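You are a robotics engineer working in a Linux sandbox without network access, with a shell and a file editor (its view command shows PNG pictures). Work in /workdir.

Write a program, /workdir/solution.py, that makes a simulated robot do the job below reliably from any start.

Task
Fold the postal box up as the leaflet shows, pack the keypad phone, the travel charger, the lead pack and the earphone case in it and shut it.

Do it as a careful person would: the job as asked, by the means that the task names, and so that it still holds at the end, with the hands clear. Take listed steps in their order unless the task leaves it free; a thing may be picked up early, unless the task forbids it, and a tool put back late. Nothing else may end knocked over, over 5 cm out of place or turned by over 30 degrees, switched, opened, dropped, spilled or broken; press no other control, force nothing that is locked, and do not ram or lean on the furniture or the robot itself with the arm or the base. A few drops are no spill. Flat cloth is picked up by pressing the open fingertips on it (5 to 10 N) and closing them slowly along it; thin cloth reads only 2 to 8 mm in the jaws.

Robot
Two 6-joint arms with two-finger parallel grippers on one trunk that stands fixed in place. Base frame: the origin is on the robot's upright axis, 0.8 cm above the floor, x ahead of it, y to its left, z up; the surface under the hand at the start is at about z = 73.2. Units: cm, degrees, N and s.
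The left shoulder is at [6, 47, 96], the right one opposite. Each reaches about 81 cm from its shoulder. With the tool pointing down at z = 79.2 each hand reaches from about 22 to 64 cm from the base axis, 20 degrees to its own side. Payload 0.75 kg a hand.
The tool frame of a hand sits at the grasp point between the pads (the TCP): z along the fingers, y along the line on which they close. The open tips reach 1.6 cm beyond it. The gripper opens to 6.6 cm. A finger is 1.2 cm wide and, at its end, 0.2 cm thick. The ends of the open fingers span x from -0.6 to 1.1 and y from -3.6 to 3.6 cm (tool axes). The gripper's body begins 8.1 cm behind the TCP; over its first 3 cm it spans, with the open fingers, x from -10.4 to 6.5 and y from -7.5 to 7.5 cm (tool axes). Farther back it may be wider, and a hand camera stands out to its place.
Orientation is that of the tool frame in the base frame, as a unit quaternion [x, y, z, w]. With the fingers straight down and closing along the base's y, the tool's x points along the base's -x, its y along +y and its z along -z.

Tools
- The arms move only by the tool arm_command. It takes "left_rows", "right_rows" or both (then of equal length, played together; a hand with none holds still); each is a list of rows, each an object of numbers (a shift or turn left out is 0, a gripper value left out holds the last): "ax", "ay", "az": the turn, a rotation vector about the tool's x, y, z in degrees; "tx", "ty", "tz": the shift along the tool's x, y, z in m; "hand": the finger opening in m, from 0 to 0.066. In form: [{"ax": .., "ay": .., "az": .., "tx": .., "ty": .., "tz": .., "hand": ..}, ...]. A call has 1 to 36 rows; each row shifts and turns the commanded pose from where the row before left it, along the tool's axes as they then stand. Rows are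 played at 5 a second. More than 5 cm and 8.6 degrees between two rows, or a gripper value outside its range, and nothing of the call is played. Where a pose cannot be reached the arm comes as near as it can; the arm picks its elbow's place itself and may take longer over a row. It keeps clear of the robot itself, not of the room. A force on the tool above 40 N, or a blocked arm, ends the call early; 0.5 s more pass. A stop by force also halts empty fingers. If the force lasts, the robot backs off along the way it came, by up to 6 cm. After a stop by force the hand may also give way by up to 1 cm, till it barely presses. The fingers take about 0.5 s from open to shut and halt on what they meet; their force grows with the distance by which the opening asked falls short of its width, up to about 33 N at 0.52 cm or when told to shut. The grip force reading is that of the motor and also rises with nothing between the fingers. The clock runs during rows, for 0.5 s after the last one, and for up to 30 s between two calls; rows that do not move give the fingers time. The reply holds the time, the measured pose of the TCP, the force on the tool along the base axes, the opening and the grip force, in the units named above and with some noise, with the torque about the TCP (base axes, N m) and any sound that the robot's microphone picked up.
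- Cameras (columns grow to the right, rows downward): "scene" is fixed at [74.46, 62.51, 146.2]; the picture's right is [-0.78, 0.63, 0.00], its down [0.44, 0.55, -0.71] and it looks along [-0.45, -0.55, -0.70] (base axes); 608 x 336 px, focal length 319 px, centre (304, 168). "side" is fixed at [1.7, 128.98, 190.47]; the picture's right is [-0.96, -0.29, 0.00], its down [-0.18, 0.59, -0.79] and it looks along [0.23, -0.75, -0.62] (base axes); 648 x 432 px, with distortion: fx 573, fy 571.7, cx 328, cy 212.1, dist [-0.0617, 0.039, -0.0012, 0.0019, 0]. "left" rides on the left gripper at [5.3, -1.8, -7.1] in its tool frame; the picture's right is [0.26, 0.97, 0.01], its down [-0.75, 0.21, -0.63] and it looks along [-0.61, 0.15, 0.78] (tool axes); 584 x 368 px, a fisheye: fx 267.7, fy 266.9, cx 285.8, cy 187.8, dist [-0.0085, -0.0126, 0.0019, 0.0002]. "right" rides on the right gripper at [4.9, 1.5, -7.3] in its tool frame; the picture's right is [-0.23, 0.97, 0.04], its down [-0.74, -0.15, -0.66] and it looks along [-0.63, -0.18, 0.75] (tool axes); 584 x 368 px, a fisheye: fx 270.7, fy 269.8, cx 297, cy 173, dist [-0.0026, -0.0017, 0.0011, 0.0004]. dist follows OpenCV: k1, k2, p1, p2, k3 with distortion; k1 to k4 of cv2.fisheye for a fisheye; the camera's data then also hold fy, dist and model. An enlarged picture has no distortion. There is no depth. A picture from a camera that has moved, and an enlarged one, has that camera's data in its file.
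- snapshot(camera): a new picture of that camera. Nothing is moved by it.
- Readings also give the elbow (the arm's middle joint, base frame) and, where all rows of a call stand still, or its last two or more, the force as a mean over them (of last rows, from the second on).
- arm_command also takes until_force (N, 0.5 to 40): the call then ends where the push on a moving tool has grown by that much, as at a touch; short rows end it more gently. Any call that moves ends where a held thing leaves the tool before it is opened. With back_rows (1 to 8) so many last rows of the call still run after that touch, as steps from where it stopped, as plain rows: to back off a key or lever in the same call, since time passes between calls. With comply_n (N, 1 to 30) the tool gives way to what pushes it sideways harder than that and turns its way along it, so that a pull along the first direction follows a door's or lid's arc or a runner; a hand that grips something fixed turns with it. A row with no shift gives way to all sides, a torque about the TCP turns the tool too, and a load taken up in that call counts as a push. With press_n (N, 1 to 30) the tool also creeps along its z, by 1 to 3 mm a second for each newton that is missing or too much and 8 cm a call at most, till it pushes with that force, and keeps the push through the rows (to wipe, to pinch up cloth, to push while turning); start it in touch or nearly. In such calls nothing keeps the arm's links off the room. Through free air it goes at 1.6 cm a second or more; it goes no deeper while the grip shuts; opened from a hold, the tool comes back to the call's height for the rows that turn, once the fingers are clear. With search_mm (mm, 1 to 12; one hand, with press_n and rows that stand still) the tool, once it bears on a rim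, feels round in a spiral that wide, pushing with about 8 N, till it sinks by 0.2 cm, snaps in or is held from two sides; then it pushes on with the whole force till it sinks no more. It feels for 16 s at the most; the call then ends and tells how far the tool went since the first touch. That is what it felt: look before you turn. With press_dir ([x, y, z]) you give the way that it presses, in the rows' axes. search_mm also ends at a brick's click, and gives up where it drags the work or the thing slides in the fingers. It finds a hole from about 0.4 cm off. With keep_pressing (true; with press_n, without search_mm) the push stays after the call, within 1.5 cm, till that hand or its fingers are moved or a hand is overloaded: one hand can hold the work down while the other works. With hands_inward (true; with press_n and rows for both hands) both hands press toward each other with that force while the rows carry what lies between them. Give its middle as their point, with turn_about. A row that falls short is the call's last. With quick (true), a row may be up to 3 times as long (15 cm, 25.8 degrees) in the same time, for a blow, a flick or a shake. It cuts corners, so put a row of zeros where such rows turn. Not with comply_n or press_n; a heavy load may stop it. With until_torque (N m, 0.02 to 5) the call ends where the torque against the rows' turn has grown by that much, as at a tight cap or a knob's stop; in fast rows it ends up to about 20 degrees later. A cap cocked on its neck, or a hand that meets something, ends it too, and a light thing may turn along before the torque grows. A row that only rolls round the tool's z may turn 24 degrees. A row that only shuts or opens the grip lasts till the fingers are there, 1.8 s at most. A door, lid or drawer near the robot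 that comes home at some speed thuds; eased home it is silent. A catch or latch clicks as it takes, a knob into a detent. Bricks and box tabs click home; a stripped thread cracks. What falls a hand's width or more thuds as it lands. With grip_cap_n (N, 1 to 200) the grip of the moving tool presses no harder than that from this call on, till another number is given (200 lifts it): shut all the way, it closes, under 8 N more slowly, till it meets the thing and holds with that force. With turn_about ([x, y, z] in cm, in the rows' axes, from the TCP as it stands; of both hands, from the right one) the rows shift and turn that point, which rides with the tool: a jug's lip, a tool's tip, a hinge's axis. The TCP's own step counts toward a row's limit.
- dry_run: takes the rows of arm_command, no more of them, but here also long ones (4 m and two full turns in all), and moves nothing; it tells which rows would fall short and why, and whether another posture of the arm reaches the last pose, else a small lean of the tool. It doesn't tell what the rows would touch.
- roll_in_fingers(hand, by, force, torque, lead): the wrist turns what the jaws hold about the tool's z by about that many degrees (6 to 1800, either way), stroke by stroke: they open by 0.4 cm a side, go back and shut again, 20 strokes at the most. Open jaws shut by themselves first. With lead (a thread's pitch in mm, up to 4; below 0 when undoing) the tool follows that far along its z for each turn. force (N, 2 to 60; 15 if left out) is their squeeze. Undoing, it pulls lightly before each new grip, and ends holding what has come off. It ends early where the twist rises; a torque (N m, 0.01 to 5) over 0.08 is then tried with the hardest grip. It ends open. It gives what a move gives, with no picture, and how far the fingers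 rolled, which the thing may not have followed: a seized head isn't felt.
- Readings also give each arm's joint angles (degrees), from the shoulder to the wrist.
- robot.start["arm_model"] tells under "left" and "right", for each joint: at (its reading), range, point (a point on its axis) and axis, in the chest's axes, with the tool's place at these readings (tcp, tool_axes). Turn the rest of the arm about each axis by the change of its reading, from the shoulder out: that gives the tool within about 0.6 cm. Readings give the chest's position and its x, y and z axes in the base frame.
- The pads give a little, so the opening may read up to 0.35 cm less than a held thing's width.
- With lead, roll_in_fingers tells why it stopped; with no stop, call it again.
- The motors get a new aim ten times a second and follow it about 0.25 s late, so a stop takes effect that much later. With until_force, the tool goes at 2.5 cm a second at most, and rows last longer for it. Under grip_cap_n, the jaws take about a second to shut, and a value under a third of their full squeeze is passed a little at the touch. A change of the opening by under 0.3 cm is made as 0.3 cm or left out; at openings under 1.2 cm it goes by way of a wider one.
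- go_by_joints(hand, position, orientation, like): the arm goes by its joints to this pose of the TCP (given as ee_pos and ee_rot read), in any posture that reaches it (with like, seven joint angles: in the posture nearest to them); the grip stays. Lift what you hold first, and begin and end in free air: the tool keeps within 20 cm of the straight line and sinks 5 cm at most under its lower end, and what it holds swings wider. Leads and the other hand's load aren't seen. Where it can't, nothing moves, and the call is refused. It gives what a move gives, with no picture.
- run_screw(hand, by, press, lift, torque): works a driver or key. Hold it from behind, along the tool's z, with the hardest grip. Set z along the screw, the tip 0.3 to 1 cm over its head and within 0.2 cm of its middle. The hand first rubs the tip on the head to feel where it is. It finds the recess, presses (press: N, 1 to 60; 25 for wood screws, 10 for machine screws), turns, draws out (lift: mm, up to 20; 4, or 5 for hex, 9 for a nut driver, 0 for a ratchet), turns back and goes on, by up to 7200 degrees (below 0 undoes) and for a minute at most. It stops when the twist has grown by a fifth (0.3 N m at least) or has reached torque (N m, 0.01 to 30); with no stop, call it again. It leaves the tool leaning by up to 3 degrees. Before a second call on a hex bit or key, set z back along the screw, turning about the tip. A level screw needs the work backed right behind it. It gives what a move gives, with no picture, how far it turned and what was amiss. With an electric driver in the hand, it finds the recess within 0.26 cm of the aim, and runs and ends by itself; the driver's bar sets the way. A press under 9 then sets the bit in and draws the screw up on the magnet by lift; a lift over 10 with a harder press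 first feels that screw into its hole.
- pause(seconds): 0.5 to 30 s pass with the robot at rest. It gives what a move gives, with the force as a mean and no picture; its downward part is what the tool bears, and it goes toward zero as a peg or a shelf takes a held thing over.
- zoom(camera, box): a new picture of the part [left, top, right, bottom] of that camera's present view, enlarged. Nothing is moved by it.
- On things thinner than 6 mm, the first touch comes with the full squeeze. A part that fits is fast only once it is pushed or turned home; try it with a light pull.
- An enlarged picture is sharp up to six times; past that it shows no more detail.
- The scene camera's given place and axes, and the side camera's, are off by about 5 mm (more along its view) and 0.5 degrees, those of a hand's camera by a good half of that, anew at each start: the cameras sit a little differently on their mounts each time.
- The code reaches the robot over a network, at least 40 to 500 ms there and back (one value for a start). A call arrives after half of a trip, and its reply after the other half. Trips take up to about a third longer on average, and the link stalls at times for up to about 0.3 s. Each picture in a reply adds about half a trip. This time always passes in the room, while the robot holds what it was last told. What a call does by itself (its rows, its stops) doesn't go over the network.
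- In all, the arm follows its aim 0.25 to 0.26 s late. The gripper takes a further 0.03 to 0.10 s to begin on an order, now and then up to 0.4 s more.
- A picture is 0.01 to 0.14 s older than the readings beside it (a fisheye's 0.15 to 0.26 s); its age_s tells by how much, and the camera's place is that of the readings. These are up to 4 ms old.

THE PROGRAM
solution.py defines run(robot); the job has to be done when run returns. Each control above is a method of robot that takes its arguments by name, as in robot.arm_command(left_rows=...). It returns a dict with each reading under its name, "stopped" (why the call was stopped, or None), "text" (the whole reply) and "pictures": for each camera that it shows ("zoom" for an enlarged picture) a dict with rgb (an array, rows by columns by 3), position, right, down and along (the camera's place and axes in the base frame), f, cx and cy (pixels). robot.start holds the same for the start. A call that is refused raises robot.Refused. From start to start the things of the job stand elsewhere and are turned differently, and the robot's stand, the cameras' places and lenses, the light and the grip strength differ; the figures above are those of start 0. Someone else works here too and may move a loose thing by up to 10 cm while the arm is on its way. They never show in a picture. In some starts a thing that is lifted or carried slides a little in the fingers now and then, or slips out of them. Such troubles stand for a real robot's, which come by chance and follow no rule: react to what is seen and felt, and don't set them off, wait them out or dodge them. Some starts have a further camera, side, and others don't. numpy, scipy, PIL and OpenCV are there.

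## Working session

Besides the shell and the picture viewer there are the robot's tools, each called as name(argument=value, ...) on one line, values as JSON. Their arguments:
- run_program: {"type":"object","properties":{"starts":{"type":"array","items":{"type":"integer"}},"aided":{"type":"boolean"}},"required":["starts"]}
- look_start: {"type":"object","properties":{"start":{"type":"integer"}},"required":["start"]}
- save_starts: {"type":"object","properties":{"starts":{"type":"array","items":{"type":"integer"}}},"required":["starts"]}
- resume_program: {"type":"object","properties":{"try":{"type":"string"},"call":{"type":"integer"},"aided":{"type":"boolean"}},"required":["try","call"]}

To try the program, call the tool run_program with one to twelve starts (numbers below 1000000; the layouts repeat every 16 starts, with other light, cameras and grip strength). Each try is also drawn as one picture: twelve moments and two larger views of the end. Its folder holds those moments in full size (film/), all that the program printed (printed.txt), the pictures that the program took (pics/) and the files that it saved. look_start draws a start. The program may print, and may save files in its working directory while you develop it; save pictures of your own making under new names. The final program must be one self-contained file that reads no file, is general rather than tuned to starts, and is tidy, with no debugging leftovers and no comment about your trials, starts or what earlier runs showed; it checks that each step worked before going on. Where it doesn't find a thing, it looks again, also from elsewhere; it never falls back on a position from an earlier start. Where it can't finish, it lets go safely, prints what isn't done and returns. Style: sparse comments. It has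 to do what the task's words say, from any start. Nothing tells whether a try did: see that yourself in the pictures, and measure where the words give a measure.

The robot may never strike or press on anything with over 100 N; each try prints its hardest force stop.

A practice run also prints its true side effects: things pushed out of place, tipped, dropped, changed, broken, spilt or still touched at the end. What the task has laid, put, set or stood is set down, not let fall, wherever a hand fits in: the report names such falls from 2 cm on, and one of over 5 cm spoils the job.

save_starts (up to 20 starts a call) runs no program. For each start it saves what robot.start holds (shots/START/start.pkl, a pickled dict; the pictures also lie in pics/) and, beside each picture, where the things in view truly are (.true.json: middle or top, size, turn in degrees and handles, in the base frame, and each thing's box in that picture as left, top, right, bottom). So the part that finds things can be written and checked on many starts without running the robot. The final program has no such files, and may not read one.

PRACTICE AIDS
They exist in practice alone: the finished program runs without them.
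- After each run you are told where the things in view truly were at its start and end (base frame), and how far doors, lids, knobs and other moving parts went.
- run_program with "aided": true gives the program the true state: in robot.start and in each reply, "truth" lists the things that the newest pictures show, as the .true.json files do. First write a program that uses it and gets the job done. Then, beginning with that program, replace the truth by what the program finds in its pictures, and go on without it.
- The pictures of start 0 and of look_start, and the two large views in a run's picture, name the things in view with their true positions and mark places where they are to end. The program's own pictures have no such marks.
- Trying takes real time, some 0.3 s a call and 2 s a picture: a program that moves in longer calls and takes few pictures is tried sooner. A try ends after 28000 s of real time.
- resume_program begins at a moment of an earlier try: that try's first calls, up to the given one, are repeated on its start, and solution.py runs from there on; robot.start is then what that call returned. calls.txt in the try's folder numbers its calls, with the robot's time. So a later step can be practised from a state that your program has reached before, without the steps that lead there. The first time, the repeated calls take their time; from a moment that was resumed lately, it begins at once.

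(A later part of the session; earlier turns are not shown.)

```bash
cd /workdir/src; cat g_moves.py h_watch.py
```

```text
# One moment of a move, in the box's frame: the working hand, the creases as bent then, the push that it takes.
Stage = namedtuple('Stage', 'pose opening bent push point way lift held', defaults=(None, np.zeros(3), None, np.zeros(3), np.eye(4), ()))
Loose = namedtuple('Loose', 'names low high')
CREASE_STIFFNESS = 0.009
SPIN = (0, 180)
LOCKED = {'front': 89.5, 'rim': 84, 'inner': 95, 'front ear+': 90, 'front ear-': 90, 'side+': 89, 'side-': 89}


def hand(frame, pitch, spin=0):
    """The tool with its fingertips about a frame's origin, closing along its y and tilted about that line."""
    return frame @ shift(z=0.5 * abs(sin(pitch))) @ turn(Y, pitch) @ pose(DOWN) @ turn(Z, spin) @ shift(-0.28, 0, -TIP_Z)


def set_after(bend):
    return 0.6 * max(bend - 15, 0)


def spring(box, name, angle):
    return CREASE_STIFFNESS * WIDTH[name] * max(angle - max(box.angles[name], set_after(angle)), 0)


class Press:
    """Shut fingers that hold a flat panel on the table."""

    def __init__(self, xs, ys, force=30):
        self.ranges = dict(hold_x=xs, hold_y=ys, hold_turn=(-270, 0, 270), hold_lean=(-35, 0, 35), hold_pitch=(-40, 0, 40))
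        self.force = force

    @staticmethod
    def pose(p):
        return hand(shift(p.hold_x, p.hold_y, HALF) @ turn(Z, p.hold_turn) @ turn(X, p.hold_lean), p.hold_pitch)


class Move:
    """A way of working: what the other hand holds, what it takes up, and the creases that it leaves in doubt."""

    hold = item = None
    loose = ()

    @property
    def choices(self):
        return {**self.ranges, **(self.hold.ranges if self.hold else {})}


class Sweep(Move):
    """A fingertip takes a flat panel up by its cut edge, gets under it and carries it round its crease."""

    def __init__(self, box, name, hold, to, top=38, thrust=None):
        self.box, self.name, self.hold, self.to, self.top = box, name, hold, to, top
        self.thrust = thrust or 2.2 * WIDTH[name] / LENGTH[name]
        self.last, self.first_lean, self.upright, self.narrow = name, -4, 110, 3.0
        ears = [ear for ear in PANELS if PANELS[ear][0] == name and box.angles[ear] < 20]
        self.dragging = 5 * len(ears) * name.startswith('side')
        self.loose = [Loose([name], 0, 112)] + [Loose(ears, -49, 0)] * bool(ears)
        self.ranges = dict(along=(-3.2, 0, 3.2), pitch=(-35, 0, 35), lean=(-36, -30, -21), last_lean=(-25, -8, -2), spin=SPIN)

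    def bent(self, angle):
        return {self.name: angle}

    def edge(self, bent=None):
        """The cut edge in the crease's frame, and the slope of the panel that it belongs to."""
        T = inv(self.box.crease(self.name)) @ self.box.crease(self.last, bent)
        T = T @ turn(X, {**self.box.angles, **(bent or {})}[self.last])
        return apply(T, (0, LENGTH[self.last], -HALF)), (np.degrees(np.arctan2(T[2, 1], T[1, 1])) + 45) % 360 - 45

    def stage(self, p, bent, lean, thrust=0, lift=0, depth=0, opening=WIDE, inner=False):
        """The edge lies on a finger, depth from its tip; on a panel steeper than the finger, the tip pushes."""
        crease, (edge, angle) = self.box.crease(self.name), self.edge(bent)
        slope, panel = np.maximum(angle, (114 if inner else 84) + lean), crease[:3, :3] @ rot(X, angle)
        tip = edge + vec(p.along, -depth * cos(slope), -depth * sin(slope))
        tip[..., 2] = np.maximum(tip[..., 2], -HALF - 0.17 * sin(lean))
        frame = crease @ pose(p=tip) @ turn(X, lean) @ shift(y=opening / 2 if inner else -opening / 2)
        return Stage(hand(frame, p.pitch, p.spin), opening, bent, panel @ (0, -thrust, lift), apply(crease, tip), panel[:, 2])

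    def flat(self):
        return self.edge()[0][2] < 0.4

    def beside(self, p):
        stage = self.stage(p, {}, self.first_lean) if self.flat() else self.swung(p, self.edge()[1])
        return Stage(pose(p=0.7 * self.box.crease(self.name)[:3, 1] + 0.4 * Z) @ stage.pose, stage.opening)

    def lifted(self, p, angle, thrust):
        return self.stage(p, self.bent(angle), p.lean + 0.7 * max(angle - 30, 0), thrust, min(angle / 12, 1) * 0.55 * self.thrust, 0.1)

    def swung(self, p, angle):
        edge, rest = self.edge()
        depth = np.interp(angle, (rest + 25, rest + 55), (min(edge[2] + HALF, 1.2), 1.2)) + np.interp(angle, (70, 110), (0, 0.5))
        bent, lean = self.bent(angle), p.lean + (p.last_lean - p.lean) * min(angle / self.upright, 1)
        lift = spring(self.box, self.last, bent[self.last]) / (LENGTH[self.last] - np.interp(angle, (60, 80), (0, depth)))
        lift += np.interp(angle, (125, 160), (0, self.dragging))
        return self.stage(p, bent, lean, np.interp(angle, (15, 45), (0.25 * self.thrust, 0)), lift, depth,
                          np.interp(angle, (90, 130), (WIDE, self.narrow)))

    def stroke(self, p):
        rest = self.edge()[1]
        return [self.swung(p, angle) for angle in np.r_[rest, np.linspace(rest, self.to, int((self.to - rest) / 5) + 2)]]

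    def stages(self, p):
        return [self.beside(p)] + [self.stage(p, {}, p.lean, self.thrust)] * int(self.flat()) + [
            self.swung(p, angle) for angle in np.linspace(self.edge()[1], self.to, 4)[1:]]


class Roll(Sweep):
    """The inner finger raises the front wall against the sides and turns the inner wall down; the outer one comes to back it."""

    # The inner fingertip's distance from the wall and its height, the lean, two creases, the push inward and down.
    PATH = [(3.1, 6.0, -35, 70, 0, 5, 1), (3.1, 5.0, -24, 88, 3, 4.5, 3), (3.1, 3.8, -8, 92, 25, 2.5, 6),
            (3.1, 1.9, 8, 92, 55, 0.5, 5), (3.0, 0.15, 16, 92, 58, 0, 4), (0.84, 0.6, 14, 72, 108, -1.5, 0),
            (0.84, 1.6, 12, 72, 108, 0, 0), (0.84, 1.1, 26, 84, 96, 0, 0)]

    def __init__(self, box, hold):
        # A wall that is already curled is raised by the outer finger.
        self.curled = box.angles['rim'] + box.angles['inner'] > 58
        super().__init__(box, 'front', hold, 89 if self.curled else 163, 48, 3.5)
        self.last, self.upright, self.narrow = 'front' if self.curled else 'inner', 85, WIDE
        self.loose = [Loose(['front'], 0, 98), Loose(['rim', 'inner'], 0, 98)]
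        self.ranges.update(lean=(-40, -34, -28), last_lean=(-42, -37, -34))

    def bent(self, angle):
        if self.curled:
            return {'front': angle}
        front, rim, inner = (self.box.angles[name] for name in ('front', 'rim', 'inner'))
        flex = np.clip((angle - front - rim - inner) / 5, 0, 6)
        front = min(angle - rim - inner - 2 * flex, 93)
        return {'front': front, 'rim': angle - front - inner - flex, 'inner': inner + flex}

    def swung(self, p, angle):
        if self.curled:
            return super().swung(p, angle)
        depth = np.interp(angle, (55, 95), (min(self.edge()[0][2], 1.5), 2.7))
        return self.stage(p, self.bent(angle), p.last_lean, np.interp(angle, (15, 60), (1.5, 0)), np.interp(angle, (100, 120), (1, 4)),
                          depth, np.interp(angle, (50, 85), (0, 4)), True)

    def rolled(self, p, t):
        inside, height, lean, rim, inner, inward, down = (np.interp(t, range(len(self.PATH)), row) for row in zip(*self.PATH))
        crease, tip = self.box.crease('front'), vec(p.along, -inside, height)
        opening = max((inside + 0.2) / cos(lean), (inside + 0.2) * cos(lean) + (5 - height) * sin(lean - 6))
        return Stage(hand(crease @ pose(p=tip) @ turn(X, lean) @ shift(y=opening / 2), p.pitch, p.spin), opening,
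                     {'front': 90, 'rim': rim, 'inner': inner}, crease[:3, :3] @ (0, -inward, -down), apply(crease, tip), -Z)

    def stroke(self, p):
        closing = [self.stage(p, self.bent(self.to), p.last_lean, 0, 4, 1.2, opening) for opening in (5.9, 5.2, 4.5)]
        return super().stroke(p) + closing * int(self.curled)

    def stages(self, p):
        return super().stages(p) + [self.rolled(p, 4)]


class Lid(Sweep):
    """The lid raises the back wall, and then comes over the tray."""

    def __init__(self, box, hold, to):
        super().__init__(box, 'back', hold, to, 48, 3.5)
        self.last, self.first_lean = 'lid', -38
        self.loose = [Loose(['back'], 0, 98), Loose(['lid'], -7, 98)]
        self.ranges.update(lean=(-50, -44, -38), last_lean=(-48, -40, -20))

    def bent(self, angle):
        lid = max(angle - 90, self.box.angles['lid'])
        return {'back': angle - lid, 'lid': lid}

    def swung(self, p, angle):
        lean = p.lean + (p.last_lean - p.lean) * np.interp(angle, (90, 180), (0, 1))
        depth = min(np.interp(angle, (60, 135, 160), (2.2, 4, 7)), 1.2 * self.edge(self.bent(angle))[0][2])
        return self.stage(p, self.bent(angle), lean, 0, 0.8, depth)


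class Guide:
    """The hand in front of the box, by the place of its upper fingertip."""

    ranges = dict(hold_pitch=(-45, 0, 45), hold_spin=SPIN)
    force = 3

    @staticmethod
    def pose(p, y=-9.3, z=3.6, lean=38, opening=0):
        return hand(shift(0, y, z) @ turn(X, lean) @ shift(y=-opening / 2), p.hold_pitch, p.hold_spin)


class Shut(Lid):
    """One hand brings the lid over and holds the back wall upright; the other pinches the flap in and leads it down."""

    def __init__(self, box):
        super().__init__(box, Guide, 90 + max(box.angles['lid'], 62))
        self.ranges = dict(along=(-0.3, 0, 0.3), pitch=(-35, 0, 35), lean=(-68, -62, -57), spin=SPIN)

    def swung(self, p, angle):
        if angle > 120 and self.bent(angle)['back'] > 80:
            return self.behind(p, 5, 2.5, angle)
        # A lid that has been shut before is pushed near its crease, or its wings would come down on the ears.
        share = np.interp(self.box.angles['lid'], (20, 45), (1, 0.4))
        reach = np.interp(angle, (75, 120), (12.3, 5.3))
        return self.stage(p, self.bent(angle), p.lean, 0, 8 / reach, LENGTH['lid'] - share * reach, share * WIDE, True)

    def behind(self, p, forward, down=0, angle=None):
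        tip, angle = vec(p.along, WALL_Y + HALF, 3.5), angle or self.to
        frame = pose(p=tip) @ turn(X, p.lean - (39 + p.lean) * (angle - 120) / 32) @ shift(y=-WIDE / 2)
        return Stage(hand(frame, p.pitch, p.spin), WIDE, self.bent(angle), vec(0, -forward, -down), tip, -Z)

    def pinch(self, p, lid, flap, reach=3.0, down=1.5):
        """The upper fingertip is on the lid, the lower one on the flap."""
        top = self.box.crease('flap', {'back': 90, 'lid': lid})
        face = top @ turn(X, flap)
        upper, lower = apply(top, (0, -3.2, -HALF)), apply(face, (0, reach, -HALF))
        span, push = upper - lower, down * top[:3, 2] + spring(self.box, 'flap', flap) / 2.4 * face[:3, 2]
        return Stage(Guide.pose(p, *upper[1:], np.degrees(np.arctan2(span[2], span[1])), norm(span)), norm(span),
                     {'back': 90, 'lid': lid, 'flap': flap}, push, (upper + lower) / 2)

    def stages(self, p):
        return super().stages(p) + [self.behind(p, 5)._replace(held=held) for held in ((-6.5, 13.5, 5), (-9, 11, 35))]


class Tuck(Move):
    """A fingertip leads an ear round the end of its wall, low down: pushed higher up, the wall tips and the ear digs in."""

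    ranges = dict(pitch=(14, 25, 42), last_lean=(10, 22, 28), spin=SPIN)

    def __init__(self, box, name, hold, to):
        self.box, self.name, self.hold, self.to = box, name, hold, to
        wall = PANELS[name][0]
        self.loose = [Loose([name], -49, 119), Loose([wall], box.angles[wall], box.angles[wall])]

    def stage(self, p, angle):
        _, _, way, outline = PANELS[self.name]
        out, end = np.sign(outline[0, 0]), way[1]
        along, onward = vec(-out * sin(angle), end * cos(angle), 0), -vec(out * cos(angle), end * sin(angle), 0)
        tip = vec(out * SIDE_X, end * EAR_Y, 1.6) + 4.4 * along - (0.2 + 0.45 * abs(sin(angle))) * onward
        opening, lean = np.interp(angle, (60, 130), (5.5, 2.0)), np.interp(angle, (90, 150), (0, 1)) * p.last_lean
        frame = pose(p=tip) @ turn(Z, 90) @ turn(X, -out * lean) @ shift(y=out * opening / 2)
        return Stage(hand(frame, end * p.pitch, p.spin), opening, {self.name: max(angle + 10, self.box.angles[self.name])},
                     onward * spring(self.box, self.name, angle) / 4.4, tip, onward)

    def stroke(self, p, count=16):
        return [self.stage(p, angle) for angle in np.linspace(self.box.angles[self.name] - 30, self.to, count)]

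    def stages(self, p):
        return self.stroke(p, 3) + [self.stage(p, 120)]


class Carry(Move):
    """The box slides to a new place, held by a standing panel; its way may bow toward the robot."""

    opening = 2.5

    def __init__(self, box, handle, target, bow):
        self.box, self.handle, self.lift, self.bow = box, handle, inv(box.place) @ target, -bow * box.place[0, :3]
        span = WIDTH[handle] / 2 - 3.5
        self.ranges = dict(along=(-span, 0, span), pitch=(-45, 0, 45), spin=SPIN)

    def grip(self, p):
        frame = self.box.crease(self.handle) @ turn(X, self.box.angles[self.handle] - 90)
        return hand(frame @ shift(p.along, 0, LENGTH[self.handle] - 2.6), p.pitch, p.spin)

    def stages(self, p, count=4):
        lifts = [pose(p=self.bow * sin(180 * t)) @ blend(np.eye(4), self.lift, t) for t in np.linspace(0, 1, count)]
        return [Stage(lift @ self.grip(p), self.opening, lift=lift) for lift in lifts]


class Drag(Carry):
    """The flat blank slides along under the fingertips of both hands."""

    opening, hold = 0, Press((-9, 0, 9), (-8, -3, 6), 7)

    def __init__(self, box, target, bow):
        super().__init__(box, 'lid', target, bow)
        self.ranges = dict(x=(-9, 0, 9), y=(16, 22, 28), spin=(-270, 0, 270), lean=(-35, 0, 35), pitch=(-40, 0, 40))

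    def grip(self, p):
        return hand(shift(p.x, p.y, HALF) @ turn(Z, p.spin) @ turn(X, p.lean), p.pitch)


class Put(Move):
    """A thing is taken across its width and set down at a place in the box's frame."""

    ranges = dict(along=(-0.7, 0, 0.7), pitch=(-40, 0, 40), skew=(-1, 0, 1), lean=(-1, 0, 1), spin=SPIN, flip=SPIN)

    def __init__(self, item, slot=None):
        self.item, self.slot = item, slot

    @staticmethod
    def grip(p):
        return hand(shift(p.along, 0, 0.4 + 2.5 * abs(sin(p.lean))) @ turn(Z, p.skew) @ turn(X, p.lean), p.pitch, p.spin)

    def stages(self, p):
        return [Stage(self.slot @ turn(Z, p.flip) @ self.grip(p), self.item.size[1])]


class Fetch(Put):
    """A thing that only goes elsewhere on the table may be taken aslant, which reaches farther."""

    ranges = dict(Put.ranges, pitch=(-58, 0, 58), skew=(-28, 0, 28), lean=(-10, 0, 10))

    def stages(self, p):
        return []


class Watcher(Planner):
    """Finds the box in the pictures and keeps track of it."""

    JITTER = np.repeat((0.04, 0.0008), 3)

    def __init__(self, robot):
        super().__init__(robot)
        self.stands = [Stand(robot.start, name) for name in robot.start['pictures'] if name not in SIDES]

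    def snap(self, camera):
        return Sight(self.robot.snapshot(camera=camera.side)['pictures'][camera.side], camera, self.arms)

    def enlarge(self, stand, pts):
        view = stand.view
        px = view.pixels(pts, stand.camera_pose(None, stand.errors))
        low = np.clip(px.min(0) - 10, 0, (view.w - 60, view.h - 40))
        high = np.clip(px.max(0) + 10, low + (60, 40), (view.w, view.h))
        reply = self.robot.zoom(camera=stand.side, box=[int(v) for v in (*low, *high)])
        return Sight(reply['pictures']['zoom'], stand, self.arms)

    def matches(self, sights, reach, *more):
        others = [PLATFORM] + self.fixtures + self.things()
        return [match for match in (sight.edges(self.box, others, reach, *more) for sight in sights) if match]

    def guesses(self, sights, far, yaws):
        """For each range of turns, the place where the box covers the most card."""
        start, pts = self.box.place, carried(stacked(self.box.panels())[FACES.panel], FACES.point)
        masks, middle = [sight.softened(sight.card, 0.6, start[:3, 3]) for sight in sights], shift(*pts.mean(0)[:2])

        def place(p):
            return shift(p.dx, p.dy) @ start @ middle @ turn(Z, p.yaw) @ inv(middle)

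        def cost(p):
            return -100 * sum(sample(mask, sight.pixels(apply(place(p), pts))).mean(1) for sight, mask in zip(sights, masks))

        return [place(self.search(cost, dict(dx=(-far, 0, far), dy=(-far, 0, far), yaw=yaw), 18, 30)) for yaw in yaws]

    def fit(self, sights, spreads, reaches, chosen=slice(None)):
        """Adjusts the box's place, creases and cameras, each within its spread, till the edges lie on those seen."""
        box = self.box
        spreads = {**spreads, **dict.fromkeys(sights, self.JITTER)}
        state = {'place': np.r_[box.place[:3, 3], heading(box.place)], **box.angles, **dict.fromkeys(sights, np.zeros(6)),
                 **{camera: camera.errors for camera in self.arms + self.stands}}
        ends = np.cumsum([np.size(spread) for spread in spreads.values()])
        slots = {key: np.arange(end - np.size(spread), end).reshape(np.shape(spread)) for (key, spread), end in zip(spreads.items(), ends)}
        x = np.zeros(ends[-1])
        for camera in set(self.arms + self.stands) & set(spreads):
            x[slots[camera]], state[camera] = camera.errors / spreads[camera], 0

        def value(key, x):
            return state[key] + x[..., slots[key]] * spreads[key] if key in slots else state[key]

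        def place(x):
            return pose(rot(Z, value('place', x)[..., 3]), value('place', x)[..., :3])

        def misses(match, x):
            sight = match.sight
            eye = sight.camera.camera_pose(sight.q, value(sight.camera, x)) @ twist(value(sight, x))
            frames = (inv(eye) @ place(x))[..., None, :, :] @ stacked(panel_poses({name: value(name, x) for name in PANELS}))
            return (carried(frames[:, match.panel], match.point) * match.plane).sum(-1) * match.found / match.blur

        for reach in reaches:
            parts = []
            for match in self.matches(sights, reach, None, chosen):
                used = np.hstack([slots[key] for key in ('place', *PANELS, match.sight, match.sight.camera) if key in slots])
                miss = misses(match, np.vstack([x, x + 0.002 * np.eye(len(x))[used]]))
                parts.append((used, x[used], miss[0], (miss[1:] - miss[0]) / 0.002))
            for loose in (4, 2, 1, 1):
                known, pull = np.eye(len(x)), x.copy()
                for used, then, miss, slope in parts:
                    miss = miss + (x[used] - then) @ slope
                    weighted = slope * 0.3 / (1 + (miss / loose / 2) ** 2) ** 2
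                    known[np.ix_(used, used)] += weighted @ slope.T
                    pull[used] += weighted @ miss
                x = x - np.linalg.solve(known, pull)
            box.place = place(x)
            box.angles = {name: float(value(name, x)) for name in PANELS}
            for sight in sights:
                sight.camera.errors = value(sight.camera, x)
                sight.T = sight.camera.camera_pose(sight.q, sight.camera.errors) @ twist(value(sight, x))
        doubt = np.sqrt(np.diag(np.linalg.inv(known)))
        return {key: doubt[slot] * spreads[key] for key, slot in slots.items()}

    def agreement(self, sights, chosen=slice(None)):
        return np.concatenate([np.zeros(10)] + [match.found for match in self.matches(sights, 0.25, None, chosen)]).mean()

    def follow(self, sights, chosen, far=12):
        """Finds the box's place by the chosen edges, also where it has been moved."""
        def attempt(place):
            self.box.place = place
            self.fit(sights, {'place': np.array([2, 2, 0.001, 5])}, (1.6, 1.6, 1, 0.6, 0.4), chosen)
            return self.agreement(sights, chosen), self.box.place

        tried = [attempt(self.box.place)]
        if tried[0][0] < 0.55:
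            tried += [attempt(place) for place in self.guesses(sights, far, [(yaw - 12, yaw, yaw + 12) for yaw in range(-2 * far, 2 * far + 1, 24)])]
        self.box.place = max(tried, key=lambda entry: entry[0] + 0.08 * (entry is tried[0]))[1]

    def scan(self, sights, loose):
        """Tries the loose creases through their ranges."""
        def bent(angles):
            return {name: angle for group, angle in zip(loose, angles) for name in group.names}

        def merit(angles, reach):
            return sum((match.found - match.due).sum() for match in self.matches(sights, reach, bent(angles)))

        reach = 0.9 if 'lid' in loose[-1].names else 0.4
        rough = sorted(product(*(np.arange(group.low, group.high + 1, 7.0) for group in loose)), key=lambda angles: -merit(angles, reach))
        fine = [np.add(near, step) for near in rough[:4] for step in product((-2.3, 0, 2.3), repeat=len(loose))]
        self.box.angles.update(bent(max(fine, key=lambda angles: merit(angles, 0.3))))

    def measure(self, sights, loose):
        """Brings the box up to date; tells whether the loose panels were seen well."""
        names = {name for group in loose for name in group.names}
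        moved = np.array([bool(lineage(name) & names) for name in PANELS])[EDGES.panel]
        self.follow(sights, ~moved)
        if loose:
            self.scan(sights, loose)
        spreads = {name: 8.0 if name in names else 3.0 for name, angle in self.box.angles.items() if name in names or angle}
        before = self.box.angles
        doubt = self.fit(sights, {'place': np.array([1, 1, 0.001, 3]), **spreads}, (0.5, 0.35, 0.25))
        self.box.angles.update({name: before[name] for name in spreads if name not in names})
        return self.agreement(sights) > 0.55 and (not loose or doubt[loose[0].names[0]] < 2.5 and self.agreement(sights, moved) > 0.5)
```

```bash
cd /workdir/src; cat h_x_survey.py h_y_handle.py
```

```text
SHEET_WIDTH, SHEET_LEAN, SHEET_HEIGHT = 42.6, 17.3, 26.5
LEAFLET = prism(np.array([(-1, -1), (1.15, -1), (1.15, 1), (1, 1)]) * (SHEET_LEAN, SHEET_HEIGHT),
                -SHEET_WIDTH / 2, SHEET_WIDTH / 2) @ turn(X, -90)


class Surveyor(Watcher):
    """Gets to know the table, and uses the flat blank as a target for measuring the arms' and cameras' errors."""

    def balance(self, sights, pts, tint, ranks):
        """Takes the colour cast out of each camera by the darker or the brighter of these points."""
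        for camera in {sight.camera for sight in sights}:
            seen = np.vstack([sample(sight.rgb, sight.pixels(pts))[sight.sees(pts, [PLATFORM])]
                              for sight in sights if sight.camera is camera])
            if len(seen) > 40:
                low, high = np.percentile(seen.sum(1), ranks)
                gains = tint / (np.median(seen[(seen.sum(1) >= low) & (seen.sum(1) <= high)], 0) + 1)
                camera.gains = gains / gains.mean()
        for sight in sights:
            sight.develop()

    def calibrate(self, sights, reaches):
        self.fit(sights, {'place': np.array([5, 5, 2, 10]), **{sight.camera: sight.camera.SPREAD for sight in sights}}, reaches)
        self.table = self.box.place[2, 3] - HALF
        return self.agreement(sights)

    def find_blank(self, sights):
        def attempt(place):
            self.box.place = place
            for sight in sights:
                sight.camera.errors = 0 * sight.camera.SPREAD
            self.balance(sights, apply(place, FACES.point), CARD_TINT, (40, 85))
            return self.calibrate(sights, (4, 4, 3, 2, 1.5, 1, 0.6, 0.4))

        earlier, self.box = [self.box.place] if self.box else [], Box(shift(42, 0, self.table))
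        self.balance(sights, block(np.arange(28, 62, 2), np.arange(-48, 49, 2), [self.table]), np.array([0.97, 1, 1.03]), (10, 40))
        return attempt(max(earlier + self.guesses(sights, 25, [(yaw - 50, yaw, yaw + 50) for yaw in range(0, 360, 90)]), key=attempt))

    def find_leaflet(self, sights):
        """The leaflet is a white sheet that leans back on the dark mat."""
        across = np.linspace(-0.48, 0.48, 15) * SHEET_WIDTH
        face = np.array([(t * SHEET_LEAN, y, t * SHEET_HEIGHT) for t in (0.03, 0.1, 0.3, 0.6) for y in across])
        around = np.vstack([block((-1, -3), across, [0]), block((0, 2, 4), np.r_[across[[0, -1]] * 1.1, across[[0, -1]] * 1.2], [0])])
        masks = [sight.softened(2 * sight.pale + sight.card - 1, 0.7, (60, 0, self.table)) for sight in sights]

        def place(p):
            return shift(p.x, p.y, self.table) @ turn(Z, p.yaw)

        def cost(p):
            return sum(sign * sample(mask, sight.pixels(apply(place(p), pts))).sum(1)
                       for sight, mask in zip(sights, masks) for sign, pts in ((-1, face), (1.5, around)))

        foot = place(min((self.search(cost, dict(x=(45, 62, 85), y=(-30, 0, 30), yaw=(-40, 0, 40))) for _ in range(3)), key=lambda p: p.score))
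        self.fixtures = [LEAFLET @ inv(foot)]

    def plan_view(self, sights, masks):
        """For each square centimetre of the table's plane, the share of the pictures in which a mask holds."""
        grid = block(np.arange(110), np.arange(-80, 80), [self.table])
        seen = np.array([sight.sees(grid, self.fixtures + [PLATFORM]) for sight in sights])
        marked = np.array([sample(mask, sight.pixels(grid)) for sight, mask in zip(sights, masks)])
        return grid, np.float32((marked * seen).sum(0) / (seen.sum(0) + 0.1))

    def find_top(self, sights):
        """The table has a wooden rim round its mat, and the room's wall at its right end."""
        grid, wood = self.plan_view(sights, [sight.card for sight in sights])
        wood = cv2.GaussianBlur((wood * (distance(self.box.solids(None, self.box.place), grid) > 1)).reshape(110, -1).T, (0, 0), 1.5)
        along = np.linspace(-0.48, 0.48, 40)
        ring = np.vstack([block((-0.5, 0.5), along, [0]), block(along[::2], (-0.5, 0.5), [0])])

        def line(p, ring, margin):
            return apply(shift(p.x, p.y) @ turn(Z, p.yaw), ring * vec(p.depth + margin, p.width + margin, 0)[..., None, :])[..., :2]

        def cost(p):
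            return (sample(wood, line(p, ring, -11) - grid[0, :2]) - sample(wood, line(p, ring, -2) - grid[0, :2])).sum(1)

        ranges = dict(x=(40, 58, 75), y=(-20, 0, 20), yaw=(-25, 0, 25), depth=(62, 70, 78), width=(108, 120, 132))
        best = min((self.search(cost, ranges, 50) for _ in range(4)), key=lambda p: p.score)
        self.top = line(best, vec(*rectangle(-0.5, 0.5, -0.5, 0.5).T, 0), 0)
        self.walls = [prism(line(best, vec(*rectangle(-2, 2, -2, -0.5).T, 0), 0), 0, 300)]

    def find_item(self, name, sights, on_edge=False):
        """Notes the thing where most of these pictures agree that it lies."""
        others = self.things(self.items.get(name))
        found = [(weight, item) for sight in sights for weight, item in sight.spot(name, on_edge, self.table, self.top, self.scenery())
                 if name != 'travel charger' or distance(others, item.place[:3, 3]) > 0]

        def support(entry):
            return entry[0] + sum(weight for weight, item in found if gap(item.place, entry[1].place)[0] < 1.5)

        if found:
            self.items[name] = max(found, key=support)[1]
        return bool(found)

    def find_clutter(self, sights):
        grid, taken = self.plan_view(sights, [sight.card + sight.pale for sight in sights])
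        known = self.fixtures + self.things() + self.box.solids(None, self.box.place)
        for hull in clumps(grid[(taken > 0.7) & (distance(known, grid) > 4) & (outside_by(self.top, grid) < -4), :2], 1):
            place, length, width = enclosing(hull, self.table)
            if width > 3:
                self.fixtures.append(prism(rectangle(-length, length, -width, width) / 2, -12, 12) @ inv(place))

    def viewpoints(self, arm, target, near, far, slant=52, count=1000):
        """Free poses, as joint angles, from which the hand's camera has the target just beyond the fingers."""
        draw = self.random.uniform
        R = rot(Z, draw(-180, 180, count)) @ rot(X, slant * draw(0, 1, count) ** 0.7) @ rot(Z, draw(-180, 180, count)) @ DOWN
        T = pose(R, target + draw(-3, 3, (count, 3)) * (1, 1, 0)) @ shift(z=-draw(near, far, count)) @ turn(X, draw(-24, -8, count)) @ inv(arm.camera)
        cost, q = self.hand_cost(arm, T, WIDE, self.box.solids(None, self.box.place), room=4)
        other, balls = self.other(arm), arm.balls(q, WIDE)
        cost += self.crowding(balls, other.balls(other.aim, other.opening)) + short_of(-T[:, 2, 2], 0.45)
        cost += short_of(distance(self.fixtures + [PLATFORM], balls[0][:, :-7]) - balls[1][:-7], 3).max(1)
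        return q[cost == 0]

    def look_from(self, arm, q):
        with suppress(Failed):
            self.travel(arm, arm.true_pose(q), WIDE, rest=2)
        return self.snap(arm)

    def tour(self, arm, count=12):
        """Pictures of the blank with the joints in as many different positions as may be."""
        options = self.viewpoints(arm, apply(self.box.place, 7.5 * Y) + 8 * arm.sign * Y, 24, 36)
        chosen, sights = [arm.aim], []
        for _ in range(count):
            chosen.append(options[norm((options[:, None] - chosen) / options.std(0)).min(1).argmax()])
        while len(chosen) > 1:
            chosen = sorted(chosen[1:], key=lambda q: gap(arm.goal, arm.true_pose(q))[1] + np.abs(q - arm.aim).max())
            sights.append(self.look_from(arm, chosen[0]))
        self.park(arm)
        return sights

    def peek(self, pts, near, far, slant=52):
        """A picture by a free hand, from where the fewest of these points are hidden."""
        def hidden(option):
            arm, q = option
            sights[arm].T = arm.camera_pose(q)
            return 0.001 * np.abs(q - arm.aim).max() - sights[arm].sees(pts, hiding).mean()

        sights, hiding = {arm: Sight(arm.picture, arm, self.arms, WIDE) for arm in self.arms if not arm.engaged}, self.scenery()
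        options = [(arm, q) for arm in sights for q in self.viewpoints(arm, pts.mean(0), near, far, slant)[:15]]
        return [self.look_from(*min(options, key=hidden))] if options else []

    def overview(self):
        return [self.snap(camera) for camera in self.stands + self.arms]

    def close_ups(self):
        pts = apply(self.box.place, self.box.outline())
        return [self.enlarge(stand, np.vstack([pts, pts + 5 * Z])) for stand in self.stands]

    def survey(self):
        sights = self.overview()
        for _ in range(3):
            self.find_blank(sights)
            self.find_leaflet(sights)
            self.find_top(sights)
            early = self.close_ups()
            for arm in self.arms:
                self.park(arm)
            first = self.close_ups() + self.overview()
            self.find_blank(first)
            toured = [sight for arm in self.arms for sight in self.tour(arm)]
            sights = self.overview()
            every = early + first + toured + sights
            self.balance(every, apply(self.box.place, FACES.point), CARD_TINT, (40, 85))
            self.calibrate(every, (2.5, 2, 1.5, 1, 0.6, 0.4, 0.25))
            if self.agreement(toured) > 0.65 and min(self.agreement(first), self.agreement(sights)) > 0.45:
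                break
        else:
            raise Failed('the blank is not to be found')
        self.find_leaflet(every)
        self.find_top(toured + sights)
        for name in ITEMS:
            if not self.find_item(name, toured + sights):
                self.locate(name)
        self.find_clutter(toured + sights)

    def look(self, loose=()):
        sights = self.close_ups() + [self.snap(arm) for arm in self.arms]
        wanted = EDGES.panel == list(PANELS).index(loose[0].names[0] if loose else 'front')
        for _ in range(3):
            if self.measure(sights, loose):
                return True
            frames = (self.box.place @ stacked(self.box.panels()))[EDGES.panel[wanted]]
            sights += self.peek(carried(frames, EDGES.point[wanted]), 18, 30) or self.overview()
        if self.agreement(sights) < 0.4:
            raise Failed('the box does not look as it should')
        return False

    def locate(self, name):
        """Looks at a thing from close above, and all over the table where it is not there."""
        def found(sights):
            return self.find_item(name, sights) or attempt > 2 and self.find_item(name, sights, True)

        for attempt in range(10):
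            if name in self.items and found(self.peek(self.items[name].corners(1), 20, 29, 20 + 4 * attempt)):
                return self.items[name]
            if attempt == 1:
                for arm in self.arms:
                    self.park(arm)
            if not found(self.overview()) and attempt:
                found(self.peek(block((35, 55), np.add((-8, 8), (35, -35, 12, -12)[attempt % 4]), [self.table]), 28, 38))
        raise Failed(f'the {name} is not to be found')


FREE = np.zeros(6)


class Handler(Surveyor):
    """Brings a hand to its work, and takes the things from one place to another."""

    def gather(self):
        for arm in self.arms:
            if arm.drift > 0.01 and not any(each.engaged for each in self.arms):
                self.realign(arm)
                if arm.drift > 0.2:
                    self.park(arm)
                    self.realign(arm)

    def hover(self, arm, T, opening):
        self.gather()
        self.travel(arm, self.box.place @ T @ shift(z=-7), opening)

    def descend(self, arm, T, short=1.2):
        arm.engaged = True
        self.move(arm, self.box.place @ T @ shift(z=-short))
        self.settle(arm)
        self.move(arm, self.box.place @ T, step=short / 3)

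    def press(self, arm, T, force):
        self.hover(arm, T, 0)
        self.descend(arm, T)
        self.move(arm, arm.goal, wrench(-min(force, 18) * Z, TIP_Z * arm.goal[:3, 2]))
        if force > 18:
            most = min(26 / norm(arm.force), 4.9 / arm.give(arm.aim, arm.push)[1], force / 18)
            self.move(arm, arm.goal, arm.push * max(most, 0.9))

    def withdraw(self, arm):
        if not arm.engaged:
            return
        if arm.push.any():
            self.move(arm, arm.goal, FREE)
        self.move(arm, arm.goal @ shift(z=[-1.5, -7]), step=1.6)
        arm.engaged, arm.bias = False, FREE

    def release(self):
        """The hand that presses harder leaves last."""
        for arm in sorted(self.arms, key=lambda arm: -arm.push[2]):
            with suppress(Failed, self.robot.Refused):
                self.withdraw(arm)

    def clear_hands(self):
        self.release()
        for arm in self.arms:
            with suppress(Failed, self.robot.Refused):
                self.park(arm)

    def pick(self, p, item):
        arm = p.arm
        T = item.place @ Put.grip(p)
        self.gather()
        self.travel(arm, T @ shift(3, 0, -11), WIDE, rest=2)
        if not self.find_item(item.name, [self.snap(arm)], item.on_edge) or gap(item.place, self.items[item.name].place)[0] > 1.2:
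            raise Failed(f'the {item.name} has moved')
        for T in T @ shift(y=[0, 0.5, -0.5]):
            arm.bias = FREE
            self.move(arm, shift(z=item.size[2] + 3) @ T)
            self.descend(arm, inv(self.box.place) @ shift(z=item.size[2] - 1.3) @ T, 1.8)
            self.settle(arm, 0.5, 1)
            if (arm.pose - arm.goal)[2, 3] < 0.55:
                break
        else:
            raise Failed(f'the fingers do not get round the {item.name}')
        self.move(arm, T, step=0.4)
        self.jaws(arm, 0, rest=5, grip_cap_n=9)
        if abs(arm.opening - item.size[1]) > 1.3:
            raise Failed(f'the {item.name} is not in the jaws')
        arm.load = self.items[item.name] = item

    def flight(self, arm, target, grip):
        """The hand's poses on the lowest easy way of its load, bowed round what stands high and turning either way."""
        item, t = arm.load, np.linspace(0, 1, 25)
        straight = np.array([blend(item.place, target, share) for share in t])
        card, panels = apply(self.box.place, self.box.points()), self.box.solids(None, self.box.place)

        def way(bow, extra):
            places = shift(bow * sin(180 * t)) @ straight @ turn(Z, extra * t)
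            off, tops = outside_by(item.outline(), apply(inv(places), card)), card[:, 2] - self.table
            heights = np.maximum(np.where(off < 3.5, tops + 1.3, 3.3), np.where(off < 9, tops - 5, 0)).max(1)
            poses = shift(z=heights) @ places @ grip
            cost, q = self.hand_cost(arm, poses, WIDE, panels, room=1, but=item)
            cost += short_of(-outside_by(self.top, places[:, :3, 3]), 4) + 0.05 * heights
            return cost.max() + 0.003 * np.abs(np.diff(q, axis=0)).sum(), poses

        return min((way(*option) for option in product((0, -5, -10, -16, 5, 10), (0, 360, -360))), key=lambda entry: entry[0])[1]

    def fly(self, arm, target, grip):
        self.move(arm, self.flight(arm, target, grip), step=1.6, angle=7)
        self.settle(arm)
        arm.load.place = target
        if arm.opening < 1:
            raise Failed(f'the {arm.load.name} has slipped out')

    def transfer(self, p, item, target, boxed=False):
        """Takes a thing to a target; one in the box goes with the box if that is moved meanwhile."""
        arm, grip, slot = p.arm, Put.grip(p), inv(self.box.place) @ target
        self.park(self.other(arm))
        try:
            self.pick(p, item)
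            self.move(arm, shift(z=0.8) @ arm.goal, step=0.4)
            self.fly(arm, target, grip)
            if boxed:
                self.look()
                target = self.box.place @ slot
                if gap(item.place, target)[0] > 0.5:
                    self.fly(arm, target, grip)
            self.move(arm, shift(z=[2.5, 0.6]) @ target @ grip, step=1)
            self.settle(arm, 0.2, 1)
            self.move(arm, shift(z=-0.1) @ target @ grip, step=0.25)
            self.jaws(arm, arm.opening + 0.7, rest=2)
        finally:
            if arm.load:
                spot = arm.pose @ inv(grip)
                item.place = shift(*spot[:2, 3], self.table) @ turn(Z, heading(spot))
            self.let_go(arm)

    def let_go(self, arm):
        """Sets down what the hand still holds, and lifts the fingers clear."""
        held, arm.load = arm.load and arm.asked == 0 and arm.opening > 1, None
        if held:
            self.move(arm, shift(z=self.table + 2.2 - arm.goal[2, 3]) @ arm.goal, step=0.5)
        if arm.engaged:
            self.jaws(arm, arm.asked or arm.opening + 1, grip_cap_n=200)
            self.move(arm, shift(z=[2.5, 8]) @ arm.goal, step=1.2)
        arm.engaged, arm.bias = False, FREE

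    def in_reach(self, item):
        return self.by_either(lambda arm, p: self.hand_cost(arm, item.place @ Put.grip(p), WIDE, [], but=item)[0], Put.ranges).fault < 0.7

    def set_aside(self, name, taken):
        """Moves a thing to within easy reach and away from the points that the work will take up."""
        item, card = self.locate(name), np.vstack([apply(self.box.place, self.box.points()), *taken])

        def place(p):
            return shift(p.dx, p.dy) @ item.place @ turn(Z, p.yaw)

        def cost(arm, p):
            middle = place(p)[:, :3, 3]
            free = [norm(middle[:, None, :2] - card[:, :2]).min(1) - 2, distance(self.things(item) + self.fixtures, middle), -outside_by(self.top, middle)]
            total = sum(self.grasp_cost(arm, item, T @ Put.grip(p), self.box.place) for T in (item.place, place(p)))
            return total + 0.2 * short_of(57, norm((middle - arm.kin.shoulder)[:, :2])) + short_of(np.min(free, 0), item.size[0] / 2 + 3)

        p = self.by_either(cost, dict(dx=(-30, 0, 30), dy=(-40, 0, 40), yaw=(-90, 0, 90), **Fetch.ranges), 40, self.stance(Fetch(item)))
        if self.grasp_cost(p.arm, item, item.place @ Put.grip(p), self.box.place) < 2 and p.fault < 5:
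            self.transfer(p, item, place(p))
```

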